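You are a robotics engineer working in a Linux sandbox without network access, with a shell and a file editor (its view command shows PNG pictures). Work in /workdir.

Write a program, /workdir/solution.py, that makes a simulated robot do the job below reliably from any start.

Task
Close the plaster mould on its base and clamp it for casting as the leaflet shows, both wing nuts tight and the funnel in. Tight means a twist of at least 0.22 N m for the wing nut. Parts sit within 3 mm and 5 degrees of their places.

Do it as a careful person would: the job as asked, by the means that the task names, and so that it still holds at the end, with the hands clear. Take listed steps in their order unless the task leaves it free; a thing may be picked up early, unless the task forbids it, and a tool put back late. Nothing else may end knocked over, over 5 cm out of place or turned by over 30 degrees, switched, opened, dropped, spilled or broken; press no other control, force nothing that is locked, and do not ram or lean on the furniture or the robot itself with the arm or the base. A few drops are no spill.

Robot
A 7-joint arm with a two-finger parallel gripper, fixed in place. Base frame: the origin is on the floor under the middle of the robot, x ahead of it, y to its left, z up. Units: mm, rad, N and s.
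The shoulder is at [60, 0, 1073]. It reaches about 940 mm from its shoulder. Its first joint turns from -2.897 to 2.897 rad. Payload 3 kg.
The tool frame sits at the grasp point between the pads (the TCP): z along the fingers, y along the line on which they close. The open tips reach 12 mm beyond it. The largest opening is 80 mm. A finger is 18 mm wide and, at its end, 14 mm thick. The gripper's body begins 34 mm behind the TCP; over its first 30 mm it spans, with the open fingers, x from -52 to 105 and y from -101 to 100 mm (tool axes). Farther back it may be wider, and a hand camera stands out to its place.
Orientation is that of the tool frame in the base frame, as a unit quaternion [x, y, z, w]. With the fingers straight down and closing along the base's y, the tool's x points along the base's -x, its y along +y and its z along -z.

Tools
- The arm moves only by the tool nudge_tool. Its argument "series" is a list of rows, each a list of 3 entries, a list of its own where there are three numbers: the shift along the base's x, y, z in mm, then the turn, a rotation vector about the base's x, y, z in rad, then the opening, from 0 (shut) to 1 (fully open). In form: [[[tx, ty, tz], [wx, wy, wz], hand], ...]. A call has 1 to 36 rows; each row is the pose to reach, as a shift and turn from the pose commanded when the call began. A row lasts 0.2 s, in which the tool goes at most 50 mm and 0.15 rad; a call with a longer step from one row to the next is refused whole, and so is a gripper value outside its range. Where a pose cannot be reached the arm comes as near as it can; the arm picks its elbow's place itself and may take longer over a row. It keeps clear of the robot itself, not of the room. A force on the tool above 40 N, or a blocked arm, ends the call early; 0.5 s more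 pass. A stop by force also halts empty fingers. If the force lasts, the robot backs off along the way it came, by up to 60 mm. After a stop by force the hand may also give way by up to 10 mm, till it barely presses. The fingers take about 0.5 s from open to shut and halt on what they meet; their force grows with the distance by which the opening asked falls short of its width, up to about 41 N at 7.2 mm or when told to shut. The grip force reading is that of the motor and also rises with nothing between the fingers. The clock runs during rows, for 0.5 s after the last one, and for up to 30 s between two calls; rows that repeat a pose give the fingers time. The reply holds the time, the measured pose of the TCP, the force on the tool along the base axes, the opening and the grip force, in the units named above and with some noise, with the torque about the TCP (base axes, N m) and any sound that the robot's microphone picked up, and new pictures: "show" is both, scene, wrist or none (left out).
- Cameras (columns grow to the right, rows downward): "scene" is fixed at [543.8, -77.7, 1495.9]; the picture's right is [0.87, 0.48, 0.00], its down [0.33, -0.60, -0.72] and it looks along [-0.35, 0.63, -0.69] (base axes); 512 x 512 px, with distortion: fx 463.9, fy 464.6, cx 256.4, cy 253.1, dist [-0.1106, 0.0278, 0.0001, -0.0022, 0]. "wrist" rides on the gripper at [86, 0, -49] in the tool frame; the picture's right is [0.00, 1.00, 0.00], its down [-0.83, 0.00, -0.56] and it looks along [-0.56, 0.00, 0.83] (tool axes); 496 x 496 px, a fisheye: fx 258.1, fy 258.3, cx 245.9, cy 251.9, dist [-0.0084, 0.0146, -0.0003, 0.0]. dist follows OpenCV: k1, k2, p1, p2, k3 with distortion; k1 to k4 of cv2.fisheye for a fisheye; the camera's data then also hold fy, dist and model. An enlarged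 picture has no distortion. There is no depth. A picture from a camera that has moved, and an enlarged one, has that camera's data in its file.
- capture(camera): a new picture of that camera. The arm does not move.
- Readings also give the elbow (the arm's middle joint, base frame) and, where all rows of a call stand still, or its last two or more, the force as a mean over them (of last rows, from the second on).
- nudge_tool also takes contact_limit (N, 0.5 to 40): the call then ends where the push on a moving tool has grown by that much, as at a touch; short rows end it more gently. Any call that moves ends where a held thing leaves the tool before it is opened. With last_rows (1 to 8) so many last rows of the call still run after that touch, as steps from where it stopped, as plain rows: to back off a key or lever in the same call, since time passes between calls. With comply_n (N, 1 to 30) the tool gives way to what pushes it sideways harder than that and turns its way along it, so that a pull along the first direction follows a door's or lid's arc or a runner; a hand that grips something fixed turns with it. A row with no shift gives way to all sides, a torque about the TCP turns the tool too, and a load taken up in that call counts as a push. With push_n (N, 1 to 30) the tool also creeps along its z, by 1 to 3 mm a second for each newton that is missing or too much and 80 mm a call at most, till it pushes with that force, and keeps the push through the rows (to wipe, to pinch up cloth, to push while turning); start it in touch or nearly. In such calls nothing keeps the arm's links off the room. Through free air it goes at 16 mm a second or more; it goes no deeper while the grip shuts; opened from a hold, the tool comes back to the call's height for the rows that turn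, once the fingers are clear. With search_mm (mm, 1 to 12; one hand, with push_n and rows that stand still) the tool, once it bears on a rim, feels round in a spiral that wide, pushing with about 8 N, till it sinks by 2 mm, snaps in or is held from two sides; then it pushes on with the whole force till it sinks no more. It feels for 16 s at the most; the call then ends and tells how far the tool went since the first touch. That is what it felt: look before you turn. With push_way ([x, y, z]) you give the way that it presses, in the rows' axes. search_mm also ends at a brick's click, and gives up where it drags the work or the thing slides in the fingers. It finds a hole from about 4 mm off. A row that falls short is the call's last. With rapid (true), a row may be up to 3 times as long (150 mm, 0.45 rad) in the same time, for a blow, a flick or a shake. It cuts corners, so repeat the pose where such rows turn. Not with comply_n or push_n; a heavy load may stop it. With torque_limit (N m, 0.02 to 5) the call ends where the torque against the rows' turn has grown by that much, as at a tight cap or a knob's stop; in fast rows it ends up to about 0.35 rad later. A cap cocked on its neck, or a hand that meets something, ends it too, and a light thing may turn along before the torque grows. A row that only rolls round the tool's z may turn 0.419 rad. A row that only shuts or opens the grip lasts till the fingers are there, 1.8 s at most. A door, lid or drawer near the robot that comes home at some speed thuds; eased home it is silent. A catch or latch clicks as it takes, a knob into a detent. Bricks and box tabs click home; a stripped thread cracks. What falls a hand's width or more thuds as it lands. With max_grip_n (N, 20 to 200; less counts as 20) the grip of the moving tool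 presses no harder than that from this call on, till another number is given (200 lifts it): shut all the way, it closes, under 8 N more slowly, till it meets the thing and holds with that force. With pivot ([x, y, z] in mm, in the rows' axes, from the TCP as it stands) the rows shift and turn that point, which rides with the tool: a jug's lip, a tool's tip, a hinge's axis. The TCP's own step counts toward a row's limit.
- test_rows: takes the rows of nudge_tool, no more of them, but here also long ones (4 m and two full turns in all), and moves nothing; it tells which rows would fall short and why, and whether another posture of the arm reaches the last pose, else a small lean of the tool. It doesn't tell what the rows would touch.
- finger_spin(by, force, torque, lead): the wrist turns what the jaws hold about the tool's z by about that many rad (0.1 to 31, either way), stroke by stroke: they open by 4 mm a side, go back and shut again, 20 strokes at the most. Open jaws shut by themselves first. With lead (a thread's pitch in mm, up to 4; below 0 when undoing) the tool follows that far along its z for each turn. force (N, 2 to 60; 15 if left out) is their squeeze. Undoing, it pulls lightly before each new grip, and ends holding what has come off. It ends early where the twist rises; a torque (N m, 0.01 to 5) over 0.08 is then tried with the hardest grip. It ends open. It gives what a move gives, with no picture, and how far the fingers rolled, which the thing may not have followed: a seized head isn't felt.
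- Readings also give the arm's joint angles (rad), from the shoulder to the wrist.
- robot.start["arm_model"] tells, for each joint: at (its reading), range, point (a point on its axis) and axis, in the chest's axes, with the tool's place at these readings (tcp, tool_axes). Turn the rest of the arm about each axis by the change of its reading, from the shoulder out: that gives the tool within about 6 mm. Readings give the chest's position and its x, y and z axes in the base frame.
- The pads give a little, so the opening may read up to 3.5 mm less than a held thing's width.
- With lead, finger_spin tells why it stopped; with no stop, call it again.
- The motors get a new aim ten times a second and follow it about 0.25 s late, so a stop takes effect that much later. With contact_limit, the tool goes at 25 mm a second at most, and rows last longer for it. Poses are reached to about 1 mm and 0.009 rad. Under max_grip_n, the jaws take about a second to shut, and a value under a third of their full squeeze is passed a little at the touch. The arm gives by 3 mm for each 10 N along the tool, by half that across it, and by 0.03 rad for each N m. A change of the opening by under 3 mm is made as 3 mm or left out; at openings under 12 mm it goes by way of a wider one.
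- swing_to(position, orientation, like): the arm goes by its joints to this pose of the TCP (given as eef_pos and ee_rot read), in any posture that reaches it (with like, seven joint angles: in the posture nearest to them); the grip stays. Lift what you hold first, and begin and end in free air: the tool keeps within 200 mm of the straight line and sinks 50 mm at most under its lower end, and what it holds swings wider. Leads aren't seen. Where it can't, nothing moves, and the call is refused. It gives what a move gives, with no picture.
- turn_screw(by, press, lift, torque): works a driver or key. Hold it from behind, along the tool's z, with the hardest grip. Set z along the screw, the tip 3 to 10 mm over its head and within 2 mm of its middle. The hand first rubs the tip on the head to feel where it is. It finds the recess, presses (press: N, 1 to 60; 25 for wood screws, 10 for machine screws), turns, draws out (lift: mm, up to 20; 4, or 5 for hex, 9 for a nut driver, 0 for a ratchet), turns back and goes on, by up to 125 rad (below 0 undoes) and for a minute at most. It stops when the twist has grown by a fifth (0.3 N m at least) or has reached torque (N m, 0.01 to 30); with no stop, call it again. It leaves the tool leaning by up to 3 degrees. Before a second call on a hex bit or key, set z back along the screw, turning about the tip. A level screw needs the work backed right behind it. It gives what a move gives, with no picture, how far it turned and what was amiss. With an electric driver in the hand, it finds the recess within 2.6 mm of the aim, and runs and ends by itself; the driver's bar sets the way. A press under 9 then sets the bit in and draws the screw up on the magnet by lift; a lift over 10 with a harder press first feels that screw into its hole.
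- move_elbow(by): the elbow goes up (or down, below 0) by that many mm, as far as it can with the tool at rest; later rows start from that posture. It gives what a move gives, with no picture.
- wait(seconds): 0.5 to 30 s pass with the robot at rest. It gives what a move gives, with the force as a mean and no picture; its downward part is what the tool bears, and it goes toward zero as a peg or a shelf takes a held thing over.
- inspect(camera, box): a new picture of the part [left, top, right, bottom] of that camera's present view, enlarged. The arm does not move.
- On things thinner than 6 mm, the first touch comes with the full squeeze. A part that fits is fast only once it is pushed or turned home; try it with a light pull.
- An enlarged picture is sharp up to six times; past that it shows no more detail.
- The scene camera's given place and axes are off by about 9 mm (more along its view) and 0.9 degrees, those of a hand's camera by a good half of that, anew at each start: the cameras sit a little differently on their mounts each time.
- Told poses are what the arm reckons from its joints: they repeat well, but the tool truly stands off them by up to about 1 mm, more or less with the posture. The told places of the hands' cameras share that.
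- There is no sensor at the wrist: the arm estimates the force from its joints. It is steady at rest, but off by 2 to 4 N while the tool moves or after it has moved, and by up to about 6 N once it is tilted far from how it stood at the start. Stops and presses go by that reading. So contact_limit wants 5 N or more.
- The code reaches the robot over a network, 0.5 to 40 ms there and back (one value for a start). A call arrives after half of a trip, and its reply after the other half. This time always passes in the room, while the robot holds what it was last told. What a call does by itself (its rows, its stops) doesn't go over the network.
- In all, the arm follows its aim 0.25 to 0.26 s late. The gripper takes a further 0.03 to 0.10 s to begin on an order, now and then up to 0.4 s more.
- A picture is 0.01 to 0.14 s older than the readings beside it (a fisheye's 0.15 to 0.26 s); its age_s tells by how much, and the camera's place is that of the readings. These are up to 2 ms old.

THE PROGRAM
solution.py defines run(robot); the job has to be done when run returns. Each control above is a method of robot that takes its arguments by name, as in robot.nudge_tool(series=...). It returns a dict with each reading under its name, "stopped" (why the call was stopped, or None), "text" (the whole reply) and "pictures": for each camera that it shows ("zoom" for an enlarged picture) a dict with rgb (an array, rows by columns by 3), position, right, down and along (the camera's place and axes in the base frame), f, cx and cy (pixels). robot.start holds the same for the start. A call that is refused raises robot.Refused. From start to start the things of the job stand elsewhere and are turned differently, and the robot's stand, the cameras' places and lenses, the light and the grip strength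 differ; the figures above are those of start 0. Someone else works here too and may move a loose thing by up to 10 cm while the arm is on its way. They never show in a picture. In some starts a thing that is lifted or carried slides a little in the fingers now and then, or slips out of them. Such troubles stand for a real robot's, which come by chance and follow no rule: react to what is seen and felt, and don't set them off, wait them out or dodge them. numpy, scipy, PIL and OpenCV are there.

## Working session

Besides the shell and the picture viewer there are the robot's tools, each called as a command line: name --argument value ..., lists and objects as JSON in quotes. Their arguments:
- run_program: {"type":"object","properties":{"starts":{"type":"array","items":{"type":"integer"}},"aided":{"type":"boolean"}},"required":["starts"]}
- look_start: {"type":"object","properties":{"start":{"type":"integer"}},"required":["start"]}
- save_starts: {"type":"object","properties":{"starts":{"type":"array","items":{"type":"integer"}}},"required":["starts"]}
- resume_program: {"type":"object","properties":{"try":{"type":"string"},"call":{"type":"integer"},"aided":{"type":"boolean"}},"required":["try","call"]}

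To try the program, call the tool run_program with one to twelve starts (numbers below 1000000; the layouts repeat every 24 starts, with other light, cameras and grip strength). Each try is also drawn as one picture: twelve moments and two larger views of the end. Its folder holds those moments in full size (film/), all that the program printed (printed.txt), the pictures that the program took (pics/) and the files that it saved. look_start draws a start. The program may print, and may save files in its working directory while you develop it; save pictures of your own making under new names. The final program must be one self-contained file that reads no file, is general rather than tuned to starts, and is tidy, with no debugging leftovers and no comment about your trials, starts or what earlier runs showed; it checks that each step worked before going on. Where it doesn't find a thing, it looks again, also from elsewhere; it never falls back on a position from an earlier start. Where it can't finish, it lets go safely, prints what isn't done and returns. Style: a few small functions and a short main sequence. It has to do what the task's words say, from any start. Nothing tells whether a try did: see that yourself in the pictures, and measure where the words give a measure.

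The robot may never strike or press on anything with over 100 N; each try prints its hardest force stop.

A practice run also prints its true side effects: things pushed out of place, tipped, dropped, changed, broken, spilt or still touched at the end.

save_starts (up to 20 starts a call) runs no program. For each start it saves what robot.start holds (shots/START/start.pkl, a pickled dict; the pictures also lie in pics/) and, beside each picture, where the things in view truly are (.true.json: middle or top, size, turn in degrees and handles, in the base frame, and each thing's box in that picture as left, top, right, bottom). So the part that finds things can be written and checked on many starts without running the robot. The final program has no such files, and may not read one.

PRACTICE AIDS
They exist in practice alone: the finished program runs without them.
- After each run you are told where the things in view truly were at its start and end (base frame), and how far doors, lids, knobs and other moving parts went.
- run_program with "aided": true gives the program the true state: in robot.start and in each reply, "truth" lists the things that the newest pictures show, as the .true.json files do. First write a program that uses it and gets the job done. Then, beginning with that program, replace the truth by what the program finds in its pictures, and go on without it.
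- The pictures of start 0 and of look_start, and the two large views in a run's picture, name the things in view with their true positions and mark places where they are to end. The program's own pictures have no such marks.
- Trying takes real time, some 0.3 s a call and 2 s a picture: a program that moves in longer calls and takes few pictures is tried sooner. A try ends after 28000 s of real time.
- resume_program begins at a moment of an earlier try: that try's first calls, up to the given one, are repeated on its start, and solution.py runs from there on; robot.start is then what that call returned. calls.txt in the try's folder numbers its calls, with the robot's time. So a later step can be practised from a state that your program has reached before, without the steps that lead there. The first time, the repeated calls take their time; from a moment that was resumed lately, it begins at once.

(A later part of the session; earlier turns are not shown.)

```bash
cd /workdir && ls && wc -l src/*.py && cat build.sh && cat src/a_geom.py src/b_parts.py
```

```text
C1.npy
base_dev.py
build.sh
calls.py
devlog.py
dims.py
dv.py
e1.py
mkres.py
mont.py
off.py
pics
replay.py
res.py
runs
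seg.sh
shots
shots.sh
solution.py
src
src_v1
start0
summ.py
t1.py
t10.py
t11.py
t12.py
t2.py
t3.py
t4.py
t5.py
t6.py
t7.py
t8.py
t9.py
v
x1.py
  197 src/a_geom.py
  143 src/b_parts.py
  103 src/c_search.py
  134 src/c_view.py
   82 src/d_arm.py
  274 src/e_cell.py
  353 src/f_steps.py
   36 src/z_main.py
 1322 total
#!/bin/bash
# build.sh [dev [extra.py]]
cd /workdir
cat src/a_geom.py src/b_parts.py src/c_view.py src/c_search.py src/d_*.py src/e_*.py $(ls src/[f-y]_*.py 2>/dev/null) src/z_main.py > solution.py
if [ "$1" = dev ]; then cat devlog.py $2 >> solution.py; fi
python3 -c "exec(open('solution.py').read())" && wc -l solution.py
"""Closes the plaster mould on its base and clamps it, in the order of the leaflet.

Every part has a small solid model. Its edges are matched with those in the pictures, on the
table, in the fingers and on the mould, and each step is checked before the next one begins.
Units are mm, rad and N; a pose is a 4 x 4 matrix.
"""
from collections import namedtuple
from contextlib import contextmanager
from functools import lru_cache
from itertools import islice, product

import cv2
import numpy as np
from numpy.linalg import inv, norm
from scipy import fft
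from scipy.spatial.transform import Rotation

DEG = np.pi / 180


class Trouble(Exception):
    """A step did not work."""


# ---------------------------------------------------------------- poses

def pose(x=0.0, y=0.0, z=0.0, rx=0.0, ry=0.0, rz=0.0):
    T = np.eye(4)
    T[:3, :3] = Rotation.from_rotvec([rx, ry, rz]).as_matrix()
    T[:3, 3] = x, y, z
    return T


def apply(T, points):
    return np.asarray(points, float) @ T[:3, :3].T + T[:3, 3]


def turn_of(T):
    return Rotation.from_matrix(T[:3, :3]).as_rotvec()


def heading(T):
    return np.arctan2(T[1, 0], T[0, 0])


def wrapped(angle, period=2 * np.pi):
    return (angle + period / 2) % period - period / 2


def nudged(T, shift=(0, 0, 0), turn=(0, 0, 0)):
    """The pose shifted, and turned about its own origin, in the room's axes."""
    return pose(*T[:3, 3] + shift, *turn) @ pose(*-T[:3, 3]) @ T


def tilt(T, up=1):
    """The angle between the pose's z axis and straight up (or down, for -1)."""
    return np.arccos(np.clip(up * T[2, 2], -1, 1))


def righted(T, left=0.0, up=1):
    """The pose turned the shortest way till only so much of its tilt is left."""
    return nudged(T, turn=unit(np.cross(T[:3, 2], [0, 0, up])) * max(0, tilt(T, up) - left))


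def apart(A, B):
    """The distance (mm) and the angle (degrees) between two poses."""
    return norm(A[:3, 3] - B[:3, 3]), norm(turn_of(A @ inv(B))) / DEG


def unit(v):
    return v / np.maximum(norm(v, axis=-1, keepdims=True), 1e-9)


# ---------------------------------------------------------------- solid models

def line(a, b):
    """Points along a straight edge, each with its direction."""
    a, b = np.array(a, float), np.array(b, float)
    n = max(2, int(norm(b - a) / (2 + norm(b - a) / 60)))
    points = a + (np.arange(n)[:, None] + 0.5) / n * (b - a)
    return np.hstack([points, np.tile(unit(b - a), (n, 1))])


class Prism:
    """A convex outline of (u, z) corners, drawn out along a level axis: y if u is x, or x if u is y."""

    def __init__(self, corners, span, along=1):
        self.corners, self.span, self.along = np.array(corners, float), span, along
        inward = unit(np.roll(self.corners, -1, 0) - self.corners)[:, ::-1] * [-1, 1]
        self.inward = inward * np.sign(inward[0] @ (self.corners.mean(0) - self.corners[0]))
        self.offset = (self.inward * self.corners).sum(1)

    def depth(self, P):
        depth = np.minimum(P[..., self.along] - self.span[0], self.span[1] - P[..., self.along])
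        for (a, b), offset in zip(self.inward, self.offset):
            depth = np.minimum(depth, a * P[..., 1 - self.along] + b * P[..., 2] - offset)
        return depth

    def creases(self):
        near, far = (np.insert(self.corners, self.along, end, axis=1) for end in self.span)
        return np.vstack([line(a, b) for a, b in (*zip(near, far), *zip(near, np.roll(near, 1, 0)),
                                                  *zip(far, np.roll(far, 1, 0)))])

    def outline(self, eye):
        return []


def box(x, y, z):
    return Prism([(x[0], z[0]), (x[1], z[0]), (x[1], z[1]), (x[0], z[1])], sorted(y))


class Round:
    """A body of revolution about an upright axis; its profile is a list of (z, radius)."""

    def __init__(self, *profile, x=0.0):
        self.z, self.r = np.array(profile, float).T
        self.x = x

    def depth(self, P):
        side = np.interp(P[..., 2], self.z, self.r) - np.hypot(P[..., 0] - self.x, P[..., 1])
        return np.minimum(side, np.minimum(P[..., 2] - self.z[0], self.z[-1] - P[..., 2]))

    def creases(self):
        a = [np.linspace(0, 2 * np.pi, int(16 + 2 * r), endpoint=False) + 0.04 for r in self.r]
        return np.vstack([np.c_[self.x + r * np.cos(t), r * np.sin(t), z + 0 * t, -np.sin(t), np.cos(t), 0 * t]
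                          for z, r, t in zip(self.z, self.r, a)])

    def outline(self, eye):
        lines, away = [], np.hypot(eye[0] - self.x, eye[1])
        for z0, r0, z1, r1 in zip(self.z, self.r, self.z[1:], self.r[1:]):
            cos = (r0 + (eye[2] - z0) * (r1 - r0) / max(z1 - z0, 1e-6)) / max(away, 1e-6)
            if z1 - z0 > 3 and abs(cos) < 0.95:
                for t in np.arctan2(eye[1], eye[0] - self.x) + np.array([1, -1]) * np.arccos(cos):
                    lines.append(line(*[[self.x + r * np.cos(t), r * np.sin(t), z] for z, r in ((z0, r0), (z1, r1))]))
        return lines


class Shape:
    """Solids less holes, with the edges that a picture can show."""

    def __init__(self, solids, holes=(), drawn=()):
        self.solids, self.holes = solids, holes
        edges = np.vstack([s.creases() for s in (*solids, *holes)])
        u = unit(np.cross(edges[:, 3:], [0.48, 0.6, 0.64]))
        v = np.cross(edges[:, 3:], u)
        share = np.mean([self.depth(edges[:, :3] + 0.4 * (np.cos(t) * u + np.sin(t) * v)) > 0
                         for t in np.arange(36) * 10 * DEG], axis=0)
        self.creases = np.vstack([edges[(abs(share - 0.5) > 0.07) & (abs(share - 0.5) < 0.42)], *drawn])
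        self.skin = np.vstack([edges] + [e for s in solids for eye in np.eye(3)[:2] * 1e4 for e in s.outline(eye)])[:, :3]
        self.skin = self.skin[self.depth(self.skin) > -0.1]
        self.low, self.high = self.skin.min(0), self.skin.max(0)
        self.middle, self.radius = (self.low + self.high) / 2, norm(self.high - self.low) / 2
        cloud = np.random.default_rng(0).uniform(self.low, self.high, (1500, 3))
        self.core = cloud[self.depth(cloud) > 1][:150]

    def depth(self, P):
        """How far inside the points lie; below 0 outside."""
        inside = np.max([s.depth(P) for s in self.solids], axis=0)
        return np.min([inside] + [-h.depth(P) for h in self.holes], axis=0)

    def depth_of_box(self, P):
        return np.minimum(P - self.low, self.high - P).min(-1)

    def edges(self, eye):
        return np.vstack([self.creases] + [e for s in self.solids for e in s.outline(eye)])

    def hides(self, eye, points, slack=0.0):
        """Which of the points it hides from the eye."""
        ray = eye - points
        ray = np.where(abs(ray) < 1e-6, 1e-6, ray)
        ends = np.sort([(self.low - slack - 0.5 - points) / ray, (self.high + slack + 0.5 - points) / ray], axis=0)
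        first, last = np.maximum(ends[0].max(1), 0), np.minimum(ends[1].min(1), 1)
        hidden = first < last
        t = first[hidden, None] + (last - first)[hidden, None] * np.linspace(0.02, 1, 40) ** 1.5
        hidden[hidden] = (self.depth(points[hidden, None] + t[..., None] * ray[hidden, None]) > 0.2 - slack).any(1)
        return hidden


def gap(a, where_a, b, where_b):
    """About how far apart two shapes are, 30 at the most; below 0 where they overlap."""
    least = 30.0
    for one, other, T in ((a, b, inv(where_b) @ where_a), (b, a, inv(where_a) @ where_b)):
        if other.depth_of_box(apply(T, one.middle)) < -one.radius - least:
            break
        P = apply(T, one.skin)
        P = P[other.depth_of_box(P) > -least]
        least = min(least, -other.depth(P).max(initial=-least))
    return least


def lowest(shape, T):
    return apply(T, shape.skin)[:, 2].min()


def stood(shape, T):
    """The pose, shifted so that the shape's middle is over the origin and its lowest point on z = 0."""
    return pose(*-apply(T, shape.middle)[:2], -lowest(shape, T)) @ T


# ---------------------------------------------------------------- the parts, each standing on z = 0

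def bore(radius, height, x=0.0):
    return Round((-1, radius), (0, radius), (height, radius), (height + 1, radius), x=x)


TABLE, SLAB, STUD_X, SHOULDER_Z, STUD_TOP = 750, 18, 78, 125, 152
STUD = (-3, 7), (0, 7), (SHOULDER_Z, 7), (SHOULDER_Z + 0.01, 3.9), (STUD_TOP - 1, 3.9), (STUD_TOP, 2.9)
CAVITY = (19.51, 21), (34, 26.4), (48, 27.7), (64, 24.5), (80, 15), (90, 11.5), (100, 13)
PARTING = (0, 24.6), (19.5, 24.6), *CAVITY, (100.01, 28.75), (105, 29.75)
WING = (8, 2.4), (18.6, 9), (20, 20), (17.6, 23), (12.9, 23), (8, 12)

BASE = Shape([box((-100, 100), (-85, 85), (-SLAB, -1.8)), Round((-3, 6), (0, 6), (5.5, 6), (7, 4.5)),
              Round(*STUD, x=-STUD_X), Round(*STUD, x=STUD_X)])
PLUG = Shape([Round((0, 24), (18, 24), (18.01, 15), (21, 13))])
HALF = Shape([box((-52, 52), (0, 42), (0, 105))], [Round((-1, 24.6), *PARTING, (106, 29.75))],
             [line((s * r0, 0, z0), (s * r1, 0, z1)) for (z0, r0), (z1, r1) in zip(PARTING, PARTING[1:]) for s in (1, -1)])
YOKE = Shape([box((-8, 8), (-51.5, 51.5), (0, 47))],
             [box((-9, 9), (-42.5, 42.5), (-1, 33)), Prism([(-46, -1), (46, -1), (42.5, 9), (-42.5, 9)], (-9, 9), 0)],
             [line((x, a * s, za), (x, b * s, zb)) for x in (-8, 8) for s in (1, -1)
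              for a, za, b, zb in ((0, 33, 42.5, 33), (42.5, 33, 42.5, 9))])
COLLAR = Shape([Round((0, 26.5), (1.5, 28), (24.5, 28), (26, 26.5))], [bore(12.4, 26)])
BAR = Shape([box((-95, 95), (-19, 19), (0, 16))], [bore(4.75, 16, -STUD_X), bore(10, 16), bore(4.75, 16, STUD_X)])
NUT = Shape([Round((0, 9), (11, 9), (12, 8))] + [Prism(np.multiply(WING, (s, 1)), (-2, 2)) for s in (1, -1)],
            [bore(4.25, 12)])
FUNNEL = Shape([Round((-24, 8), (-0.01, 9.4), (0, 14), (2.8, 14), (2.81, 9.25), (28, 28), (40, 28))],
               [Round((4, 6.3), (28, 25.3), (40, 25.3), (41, 25.3))])
REST = Shape([box((-80, 80), (-22, 22), (0, 30))])
LEAFLET = Shape([Prism([(-97, 0), (96, 0), (53, 265)], (-210, 210), 0)], [],
                [line((x0, 150 * up0 - 97, 265 * up0), (x1, 150 * up1 - 97, 265 * up1)) for x0, up0, x1, up1 in (
                    (-201, 0.325, 201, 0.325), (-201, 0.615, 201, 0.615), (84, 0.05, 165, 0.05), (84, 0.275, 165, 0.275),
                    (84, 0.05, 84, 0.275), (165, 0.05, 165, 0.275))])


@lru_cache
def fingers(opening):
    """Both fingers in the tool's axes."""
    return Shape([Prism([(s * (opening / 2 + y), z) for y, z in outline], (-half, half), 0) for s in (1, -1)
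                  for half, outline in ((9, ((0, 12), (14, 12), (14, -6), (0, -6))),
                                        (10.5, ((1, -6), (15, -6), (27, -24), (27, -34), (10, -34))))])


def pads(opening):
    """The dark faces of the fingers, as the hand camera sees them."""
    return Shape([box((-9.6, 8.4), (s * (opening / 2 + 0.1), s * (opening / 2 + 9.5)), (-4.85, 10.55)) for s in (1, -1)])


PALM = Shape([box((-22, 22), (-102, 102), (-50, -34)), box((-30, 30), (-104, 104), (-105, -50)),
              box((-43, 43), (-90, 90), (-150, -100)), Round((-280, 49), (-150, 49)),
              box((-52, -28), (-18, 18), (-86, -44))])
CAMERA = Shape([Prism([(72, -50), (93, -44), (106, -62), (106, -76), (72, -76)], (-14, 14)),
                box((25, 85), (-6, 6), (-96, -60))])
DOWN = pose(rx=np.pi)


def tool_at(point, towards, pitch=0.0):
    """Fingers down at a point, the camera's side turned to a heading; a pitch below 0 lowers the camera."""
    return pose(*point, rz=towards) @ DOWN @ pose(ry=pitch)


Grip = namedtuple("Grip", "tool width opening cost lean", defaults=[0])


def grips(width, play, points, headings, pitches=(0, 12, -12, 24, -24, 36, -36), cost=0.0):
    """Ways to hold an upright part; a pitched hand is raised so that its fingertips come no lower."""
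    return [Grip(pose(z=9 * abs(np.sin(p * DEG)) + 12 * np.cos(p * DEG) - 12) @ tool_at(point, h * DEG, p * DEG),
                 width, width + 2 * play, cost + abs(p) / 8 + i / 2)
            for i, point in enumerate(points) for h in headings for p in pitches]


def leaning(plain, leans, play):
    """The grips with the hand leant sideways, to reach farther; the part follows as the jaws shut."""
    return [grip._replace(opening=min(78, grip.width + 2 * play), cost=grip.cost + lean / 3, lean=side * lean * DEG)
            for grip in plain for lean in leans for side in (1, -1)]


def pinches(kind, where):
    """Ways to hold a part that lies askew: across each of its waists that is about level, at any pitch."""
    found, floor = [], lowest(kind.shape, where)
    for point, axis, width in kind.waists:
        across, opening = where[:3, :3] @ axis, width + 14
        slope = np.arcsin(np.clip(across[2], -1, 1))
        for side, lean, pitch in product((1, -1), {0, slope} if abs(slope) < 0.5 else (), range(-35, 56, 10)):
            tool = tool_at(apply(where, point), np.arctan2(across[1], across[0]) + side * np.pi / 2, pitch * DEG)
            tool = nudged(tool, turn=lean * unit(np.cross(across, [0, 0, 1])))
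            lift = max(0, floor + 1.2 - lowest(fingers(opening), tool))
            tool = inv(where) @ pose(z=lift) @ tool
            hand = [(PALM, tool), (CAMERA, tool)] + [(fingers(opening), tool @ pose(z=-back)) for back in (0, 12)]
            if lift < 9 and all(gap(*part, kind.shape, np.eye(4)) > 1 for part in hand):
                found.append(Grip(tool, width, opening, abs(pitch) / 25 + lift / 6 + 4 * abs(slope) + 4 * abs(slope - lean)))
    return found


def diameters(z, width):
    return [((0, 0, z), (np.cos(a * DEG), np.sin(a * DEG), 0), width) for a in range(0, 180, 15)]


# Colours are ranges of hue (degrees), saturation and brightness (the table's is 1).
WHITE, SLATE = ((-180, 180), (0, 0.22), (0.3, 9)), ((-180, 180), (0, 0.35), (0, 0.68))
RED, BLUE = ((-20, 15), (0.3, 1), (0.1, 9)), ((-175, -115), (0.25, 1), (0.05, 9))
WOOD, BRASS = ((10, 50), (0.24, 0.75), (0.1, 9)), ((18, 65), (0.5, 1), (0.1, 9))
ROUND, X, Y, Z = range(0, 360, 15), *np.eye(3)

# turns: the headings to search; grips: those that can set the part in its place; rough_grips: those that only fetch it;
# waists: (point, axis, width) to pinch it by when it has fallen; rocks: the tilt from which it still settles upright.
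Kind = namedtuple("Kind", "name shape colour turns grips rough_grips waists rocks", defaults=[[], [], [], 0])
base = Kind("base", BASE, SLATE, range(0, 180, 3))
leaflet = Kind("leaflet", LEAFLET, WHITE, np.arange(-30, 31, 1.5))
rest = Kind("rest", REST, WOOD, range(0, 180, 3))
plug = Kind("plug", PLUG, WHITE, [0], grips(48, 5, [(0, 0, 14.5)], ROUND),
            leaning(grips(48, 5, [(0, 0, 18.5)], ROUND, (0, 24), 4), (9,), 8), diameters(13, 48) + [((0, 0, 10), Z, 21)], 30)
SIDES = grips(42, 10, [(23, 21, 87), (-23, 21, 87)], (0, 180), cost=6)
half = Kind("mould half", HALF, WHITE, range(0, 360, 5), grips(34, 9, [(0, 25, 99)], (0, 180), (0,)),
            SIDES + leaning(SIDES, (9, 18, 26), 18), [((x, 21, 80), Y, 42) for x in (30, -30)], 12)
yoke = Kind("yoke", YOKE, RED, range(0, 180, 5), grips(16, 6, [(0, 33, 47), (0, -33, 47)], (90, 270)),
            leaning(grips(16, 6, [(0, 0, 42)], (90, 270), cost=3), (0, 10), 9),
            [((0, y, z), Y, 9) for y in (47, -47) for z in (16, 22)]
            + [((0, y, 40), axis, width) for axis, width in ((X, 16), (Z, 14)) for y in (0, 28, -28)], 9)
collar = Kind("collar", COLLAR, WHITE, [0], grips(56, 5, [(0, 0, 19.5)], ROUND),
              leaning(grips(56, 5, [(0, 0, 22)], ROUND, (0, 24), 4), (9,), 8), diameters(16, 56) + [((0, 0, 13), Z, 26)], 30)
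ALONG = 0, 24, -24, 45, -45, 62, -62, 78, -78
bar = Kind("bar", BAR, WOOD, np.arange(0, 180, 2.5), grips(38, 4, [(x, 0, 14.5) for x in ALONG], (0, 180)), [],
           [((x, 0, 10), Y, 38) for x in ALONG[::2] + (45, 78)] + [((0, y, 8), Z, 16) for y in (12, -12)], 60)
nut = Kind("wing nut", NUT, BRASS, range(0, 180, 10), grips(40, 5, [(0, 0, 21)], (90, 270), (0,)),
           grips(40, 5, [(0, 0, 21)], (90, 270)) + grips(18, 4, [(0, 0, 14)], (0, 180, 25, -25, 155, 205)),
           [((0, 0, 16), X, 40), ((0, 0, 12), Y, 18), ((0, 0, 9), Z, 18)], 16)
funnel = Kind("funnel", FUNNEL, BLUE, [0], grips(56, 5, [(0, 0, 38)], ROUND), [], diameters(34, 56))

# A step's place is in the base's axes: x along the studs, y towards the leaflet. The part is checked from its hover.
Step = namedtuple("Step", "name kind place hover")
BAR_TOP, NUT_START, THREAD = 142, 149.4, 1.25
STEPS = [Step("foot plug", plug, pose(), pose(z=22)),
         Step("rear half", half, pose(), pose(0, 12, 28)),
         Step("front half", half, pose(rz=np.pi), pose(0, -20, 28)),
         Step("first yoke", yoke, pose(41, 0, 72.5), pose(z=48)),
         Step("second yoke", yoke, pose(-41, 0, 72.5), pose(z=48)),
         Step("collar", collar, pose(z=100), pose(z=28)),
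         Step("clamp bar", bar, pose(z=126), pose(0, -45, 37)),
         Step("first wing nut", nut, pose(-STUD_X, 0, NUT_START), pose(z=15)),
         Step("second wing nut", nut, pose(STUD_X, 0, NUT_START), pose(z=15)),
         Step("funnel", funnel, pose(z=BAR_TOP), pose(z=36))]
```

```bash
cd /workdir && cat src/c_view.py src/c_search.py src/d_arm.py
```

```text
# ---------------------------------------------------------------- pictures

class View:
    """A picture, its camera's pose, and the bodies known to be in the way, each as (shape, pose)."""

    def __init__(self, picture, camera, white, tool=None, opening=0):
        self.data, self.camera, self.tool, self.clear_side = picture, camera, tool, np.array([0, 0, 1])
        self.blockers = self.hand = [] if tool is None else [(fingers(round(opening)), tool)]
        if tool is not None:
            self.clear_side = np.cross(*apply(inv(camera) @ tool, [(22, 50, -32), (22, -50, -32)]))
        self.image = (picture["rgb"] / white).astype(np.float32)
        hue, saturation, value = np.moveaxis(cv2.cvtColor(cv2.blur(self.image, (3, 3)), cv2.COLOR_RGB2HSV), -1, 0)
        self.hsv = wrapped(hue, 360), saturation, value / np.percentile(value[::4, ::4], 90)
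        grain = self.image - cv2.GaussianBlur(self.image, (0, 0), 1.5)
        self.grain = float(np.clip(np.percentile(abs(grain[::3, ::3]), 45), 0.5, 3))

    def pixels(self, P):
        """Pixels of points given in the camera's axes."""
        return project(self.data, P)

    def sample(self, image, pixels):
        x, y = np.moveaxis(pixels.astype(np.float32), -1, 0)
        return cv2.remap(image, x, y, cv2.INTER_LINEAR, borderMode=cv2.BORDER_REPLICATE)

    def shows(self, P):
        size = np.array(self.image.shape[1::-1])
        inside = (abs(self.pixels(P) - size / 2) < size / 2 - 4).all(-1)
        return inside & (P[..., 2] > 0.4 * norm(P, axis=-1)) & (P @ self.clear_side > 0)

    def tinted(self, colour):
        """1 where the picture has this colour."""
        return np.all([(low <= v) & (v <= high) for v, (low, high) in zip(self.hsv, colour)], axis=0).astype(np.float32)

    def uncovered(self, points, T):
        """Those of the points, at the pose T in the camera's axes, that nothing else hides."""
        points = points[self.shows(apply(T, points[:, :3]))]
        for other, where in self.blockers:
            to_other = inv(where) @ self.camera
            points = points[~other.hides(to_other[:3, 3], apply(to_other @ T, points[:, :3]), slack=0.8)]
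        return points

    def visible_edges(self, shape, T):
        eye = inv(T)[:3, 3]
        edges = self.uncovered(shape.edges(eye), T)
        return edges[~shape.hides(eye, edges[:, :3])]

    def match(self, edges, T, reach):
        """For each edge point: the picture's edge near it, the normal, mm per pixel, and how clear it is."""
        P = apply(T, edges[:, :3])
        at = self.pixels(P)
        along = self.pixels(P + edges[:, 3:] @ T[:3, :3].T) - at
        normal = unit(along)[:, ::-1] * [1, -1]
        across = unit(np.cross(P, edges[:, 3:] @ T[:3, :3].T))
        scale = 1 / np.maximum(abs(((self.pixels(P + across) - at) * normal).sum(1)), 1e-3)
        span = np.clip(reach / scale, 1.5, 60)
        steps = np.arange(-int(span.max()) - 5, int(span.max()) + 6)
        strip = np.mean([self.sample(self.image, (at + k * along)[:, None] + steps[:, None] * normal[:, None])
                         for k in np.linspace(-1.2, 1.2, 7)], axis=0)
        slope = strip[:, 5:-3] - strip[:, 3:-5]
        sharp = np.minimum(norm(slope, axis=2), norm(slope - (strip[:, 8:] - strip[:, 6:-2]
                                                              + strip[:, 2:-6] - strip[:, :-8]) / 2, axis=2))
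        slope, steps = norm(slope, axis=2), steps[5:-5]
        left, mid, right = slope[:, :-2], slope[:, 1:-1], slope[:, 2:]
        clear = sharp[:, 1:-1] ** 2 / (sharp[:, 1:-1] ** 2 + (5 * self.grain) ** 2) * ((mid >= left) & (mid > right))
        merit = clear * (1 + 0.1 * np.log1p(mid)) * np.maximum(1 - (steps / (span[:, None] + 1)) ** 2, 0)
        i = np.arange(len(P)), merit.argmax(1)
        shift = steps[i[1]] + (right[i] - left[i]) / np.maximum(2 * (2 * mid[i] - left[i] - right[i]), 1e-3) * (merit[i] > 0)
        return at + shift[:, None] * normal, normal, scale, clear[i] * (merit[i] > 0)


def colour_cast(picture):
    """The colour that the light and the camera give to the white table."""
    pixels = picture["rgb"].reshape(-1, 3)
    pixels = pixels[pixels.max(1) < 252]
    low, high = np.percentile(pixels.sum(1), (65, 90))
    white = np.median(pixels[(pixels.sum(1) >= low) & (pixels.sum(1) <= high)], axis=0)
    return white / white.mean()


def told_pose(picture):
    axes = Rotation.from_matrix(np.c_[picture["right"], picture["down"], picture["along"]])
    return pose(*picture["position"], *axes.as_rotvec())


def project(camera, P):
    x, y, z = np.moveaxis(P, -1, 0)
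    k = camera.get("dist", np.zeros(5))
    if camera.get("model") == "fisheye":
        r = np.maximum(np.hypot(x, y), 1e-9)
        t = np.arctan2(r, z)
        gain = t * np.polyval([k[3], k[2], k[1], k[0], 1], t * t) / r
        a, b = x * gain, y * gain
    else:
        x, y = x / np.maximum(z, 1), y / np.maximum(z, 1)
        r2 = x * x + y * y
        gain = np.polyval([k[4], k[1], k[0], 1], np.minimum(r2, 2))
        a = x * gain + 2 * k[2] * x * y + k[3] * (r2 + 2 * x * x)
        b = y * gain + 2 * k[3] * x * y + k[2] * (r2 + 2 * y * y)
    return np.stack([camera["f"] * a + camera["cx"], camera.get("fy", camera["f"]) * b + camera["cy"]], -1)


def fit(links, spread, reaches=(6, 4, 3, 2, 1.2, 0.8)):
    """Finds the numbers x that lay the models' edges on those of the pictures.

    A link is (view, shape, function of x that gives the shape's pose in the camera's axes);
    spread tells how far from 0 each number is expected. Returns x and the share of edges found.
    """
    spread = np.array(spread, float)
    x, support = np.zeros(len(spread)), 0.0
    for reach in reaches:
        terms = []
        for view, shape, where in links:
            edges = view.visible_edges(shape, where(x))
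            if len(edges) > 5:
                terms.append((view, where, edges[:, :3], *view.match(edges, where(x), reach)))
        if not terms:
            return x, 0.0
        scale, clear = (np.concatenate([t[i] for t in terms]) for i in (5, 6))

        def misses(x):
            return np.concatenate([((view.pixels(apply(where(x), P)) - at) * normal).sum(1)
                                   for view, where, P, at, normal, *_ in terms]) * scale

        J = np.array([misses(x + 1e-3 * s) - misses(x) for s in np.diag(spread)]).T / 1e-3
        start, step = misses(x), np.zeros(len(x))
        for width in (1.0, 0.6, 0.4, 0.3, 0.25):
            miss = start + J @ step
            weight = clear / (1 + (miss / (width * reach + 0.3 * scale)) ** 2) ** 2 / (0.3 * reach + 0.3 + scale) ** 2
            step -= np.linalg.solve(J.T * weight @ J + np.eye(len(x)), J.T * weight @ miss + x / spread + step)
        x = x + step * spread
        support = np.mean(clear * np.exp(-((start + J @ step) / (0.4 + 0.7 * scale)) ** 2))
    return x, support


def edge_field(view, tint, plane, grid):
    """The picture's edges as if they lay in a plane: strength up to 1, and the direction doubled."""
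    P = apply(inv(view.camera) @ plane, grid)
    at = view.pixels(P)
    flat = cv2.GaussianBlur(view.sample(view.image, at), (0, 0), 0.8)
    slope = cv2.Sobel(flat, -1, 1, 0, scale=1 / 8) + 1j * cv2.Sobel(flat, -1, 0, 1, scale=1 / 8)
    field = (slope ** 2).sum(2)
    field /= cv2.dilate(abs(field), np.ones((5, 5))) + (1.2 * view.grain) ** 2
    field *= view.shows(P) * cv2.dilate(view.sample(tint, at), np.ones((5, 5)))
    field = np.dstack([field.real, field.imag])
    return cv2.GaussianBlur(field, (0, 0), 1.0) - cv2.GaussianBlur(field, (0, 0), 3.0)


def search(views, kind, centre, reach, lying=None):
    """Yields poses round a centre, within reach (x, y), those first where the level edges fit the pictures best."""
    turns, lying = (kind.turns, np.eye(4)) if lying is None else (range(0, 360, 10), stood(kind.shape, lying))
    edges = kind.shape.edges(inv(lying)[:3, 2] * 1e4)
    level = np.hstack([apply(lying, edges[:, :3]), edges[:, 3:] @ lying[:3, :3].T])
    level, tints = level[abs(level[:, 5]) < 0.35], [view.tinted(kind.colour) for view in views]
    cell = np.clip(np.sqrt(2 * kind.shape.radius) / 6, 1.2, 4)
    rim = int(norm(level[:, :2], axis=1).max() / cell) + 2
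    nx, ny = (int(r / cell) for r in reach)
    grid = np.dstack(np.meshgrid(np.arange(-nx - rim, nx + rim + 1), np.arange(-ny - rim, ny + rim + 1), [0])) * cell
    size = [cv2.getOptimalDFTSize(n) for n in grid.shape[:2]]
    layers, scores, turns = [], [], np.multiply(turns, DEG)
    while len(level):
        top = level[:, 2] > level[:, 2].max() - 3.1
        if top.sum() > 12:
            plane = centre @ pose(z=level[top, 2].mean())
            field = sum(edge_field(view, tint, plane, grid) for view, tint in zip(views, tints))
            layers.append((level[top], fft.fft2(field[..., 0] + 1j * field[..., 1], size)))
        level = level[~top]
    for turn in turns:
        total = 0
        for edges, spectrum in layers:
            stencil = np.zeros(size, np.complex64)
            x, y = np.rint(apply(pose(rz=turn), edges[:, :3])[:, :2] / cell).astype(int).T + rim
            np.add.at(stencil, (y, x), -((edges[:, 3] + 1j * edges[:, 4]) * np.exp(1j * turn)) ** 2)
            total = total + spectrum * fft.fft2(stencil).conj()
        scores.append(fft.ifft2(total).real[:2 * ny + 1, :2 * nx + 1])
    scores = np.array(scores)
    for _ in range(300):
        k, i, j = np.unravel_index(scores.argmax(), scores.shape)
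        yield centre @ pose((j - nx) * cell, (i - ny) * cell, rz=turns[k]) @ lying
        scores[np.cos(turns - turns[k]) > 0.96, max(i - 3, 0):i + 4, max(j - 3, 0):j + 4] -= 1e3


def patches(view, kind, known):
    """Where the picture has the part's colour, apart from the known things that have it too."""
    tint = view.tinted(kind.colour)
    for thing in (thing for thing in known if thing.kind.colour is kind.colour or thing.kind is leaflet):
        P = apply(inv(view.camera) @ thing.pose, thing.kind.shape.skin)
        if view.shows(P).any():
            cv2.fillConvexPoly(tint, cv2.convexHull(view.pixels(P[P[:, 2] > 0.3 * norm(P, axis=1)]).astype(np.int32)), 0)
    return cv2.GaussianBlur(tint, (0, 0), 1.2)


def tumble(views, kind, centre, reach, known):
    """Yields poses turned anyhow, those first that lie best within the pictures' patches of the part's colour."""
    rng, tints = np.random.default_rng(0), [patches(view, kind, known) for view in views]

    def votes(points):
        seen = [apply(inv(view.camera), points) for view in views]
        total = sum(view.shows(P) * view.sample(tint, view.pixels(P)) for view, tint, P in zip(views, tints, seen))
        total *= points[..., 2] > TABLE - 1
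        for thing in known:
            P = apply(inv(thing.pose), points)
            near = (total > 0) & (thing.kind.shape.depth_of_box(P) > 0)
            total[near] *= thing.kind.shape.depth(P[near]) < 1
        return total

    seeds = apply(centre, rng.uniform(-np.array(reach), reach, (600, 600, 3)))
    at = seeds.reshape(-1, 3)[np.argsort(-votes(seeds).ravel() - rng.random(360000))[:500]]
    body = np.vstack([rng.choice(kind.shape.core, 25), rng.choice(kind.shape.skin, 45) * 0.96 + 0.04 * kind.shape.middle])
    body -= kind.shape.middle
    turns, scores = Rotation.random(len(at), random_state=0).as_matrix(), np.zeros(len(at))
    for size in np.geomspace(1, 0.06, 70):
        new_turns = Rotation.from_rotvec(rng.normal(0, 0.8 * size, at.shape)).as_matrix() @ turns
        new_at = at + rng.normal(0, 0.25 * kind.shape.radius * size, at.shape)
        new_scores = votes(new_at[:, None] + body @ new_turns.transpose(0, 2, 1)).mean(1)
        better = new_scores > scores
        turns[better], at[better], scores[better] = new_turns[better], new_at[better], new_scores[better]
    for i in np.argsort(-scores):
        yield pose(*at[i], *Rotation.from_matrix(turns[i]).as_rotvec()) @ pose(*-kind.shape.middle)


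LEVEL = 4, 4, 0.01, 1e-4, 1e-4, 0.08


def refine(views, kind, guess, spread=LEVEL, reaches=(5, 3, 2, 1.2)):
    """Fits a pose near a guess; returns it with a score, from 0 to 1, for its edges and its colour."""
    x, support = fit([(v, kind.shape, lambda x, v=v: inv(v.camera) @ nudged(guess, x[:3], x[3:])) for v in views],
                     spread, reaches)
    found, tints, seen = nudged(guess, x[:3], x[3:]), [0.7] * 5, 0
    for view in views:
        T = inv(view.camera) @ found
        core = view.uncovered(kind.shape.core, T)
        seen += len(view.visible_edges(kind.shape, T))
        if len(core):
            tints.extend(view.sample(view.tinted(kind.colour), view.pixels(apply(T, core))[None])[0])
    return found, support * min(1, 1.4 * np.mean(tints)) * min(1, 6 * seen / len(kind.shape.creases))


# ---------------------------------------------------------------- the arm

class Arm:
    def __init__(self, robot):
        self.robot = robot
        self.note(robot.start)
        self.aim, self.opening = self.pose, min(robot.start["gripper_width"], 80)
        self.shoulder = np.add(robot.start["chest position"], robot.start["arm_model"]["point"][1])

    def note(self, reply):
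        self.width, self.stop = reply["gripper_width"], reply.get("stopped") or ""
        self.pose = pose(*reply["eef_pos"], *Rotation.from_quat(reply["ee_rot"]).as_rotvec())

    def bearing(self, T):
        return np.arctan2(*(T[:2, 3] - self.shoulder[:2])[::-1])

    def twist(self, T):
        """How far the hand, if set upright, is turned from 'camera towards the robot'."""
        return (heading(righted(T, up=-1)) - self.bearing(T) - 45 * DEG) % (2 * np.pi) - 135 * DEG

    def posture(self, T):
        """The reach to spare, and how much the hand's lean adds to the twist of the wrist."""
        to_shoulder = self.shoulder - T[:3, 3] + 207 * T[:3, 2]
        x, y, z = to_shoulder @ T[:3, :3]
        span = np.hypot(np.hypot(x, y) - 88, z)
        x, y, _ = (to_shoulder / 2 + [0, 0, np.sqrt(max(360 ** 2 - span ** 2 / 4, 0))]) @ T[:3, :3]
        return 712 - span, wrapped(np.arctan2(y, x) - self.twist(T))

    def strain(self, T):
        """0 for an easy pose, more near the limits of reach and twist, infinite beyond them."""
        spare, added = self.posture(T)
        twist, added = self.twist(T) / DEG - 45, added / DEG
        slack = min(151 - abs(twist + added), 163 - abs(twist), 70 - abs(added))
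        return np.inf if min(spare, slack) < 0 else max(0, 3 - spare / 8) + max(0, 3 - slack / 5)

    def within_reach(self, T):
        """The pose, drawn in towards the shoulder if need be."""
        return pose(*unit((self.shoulder - T[:3, 3]) * [1, 1, 0]) * 1.2 * max(0, 4 - self.posture(T)[0])) @ T

    def path(self, start, end, step=40, turn_step=0.13):
        """Poses along a straight line, turning the way that the wrist allows."""
        swing = self.bearing(end) + self.twist(end) - self.bearing(start) - self.twist(start)
        lean, shift = turn_of(pose(rz=-swing) @ end @ inv(start)), end[:3, 3] - start[:3, 3]
        n = int(max(norm(shift) / step, (abs(swing) + norm(lean)) / turn_step)) + 1
        return [nudged(nudged(start, turn=s * lean), s * shift, (0, 0, s * swing)) for s in np.arange(1, n + 1) / n]

    def follow(self, poses, **limits):
        """Moves through the poses; tells whether it got to the last one."""
        for leg in (poses[i:i + 36] for i in range(0, len(poses), 36)):
            rows = [[(T[:3, 3] - self.aim[:3, 3]).tolist(), turn_of(T @ inv(self.aim)).tolist(), float(self.opening) / 80]
                    for T in leg]
            self.note(self.robot.nudge_tool(series=rows, **limits))
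            if not self.stop and np.greater(apart(self.pose, leg[-1]), (8, 4)).any():
                self.stop = "the arm fell short"
            self.aim = self.pose if self.stop else leg[-1]
            if "left the tool" in self.stop and not self.opening:
                raise Trouble("the part slipped out of the fingers")
            if self.stop:
                return False
        return True

    def move(self, target, step=40, **limits):
        """A straight move. Open fingers that brush past a thing may report it as lost; the move then goes on."""
        for _ in range(3):
            if self.follow(self.path(self.aim, target, step) + [target], **limits):
                return True
            if "left the tool" not in self.stop:
                break
        return False

    def go(self, target, step=10, **limits):
        """A short, exact move: it makes up for how far the tool now stands off its aim."""
        return self.move(target @ inv(self.pose) @ self.aim, step, **limits)

    def rise(self, height, step=20, **limits):
        return self.move(self.within_reach(pose(z=height) @ self.aim), step, **limits)

    def jaws(self, opening):
        self.opening = opening
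        self.follow([self.aim] * 3)
```

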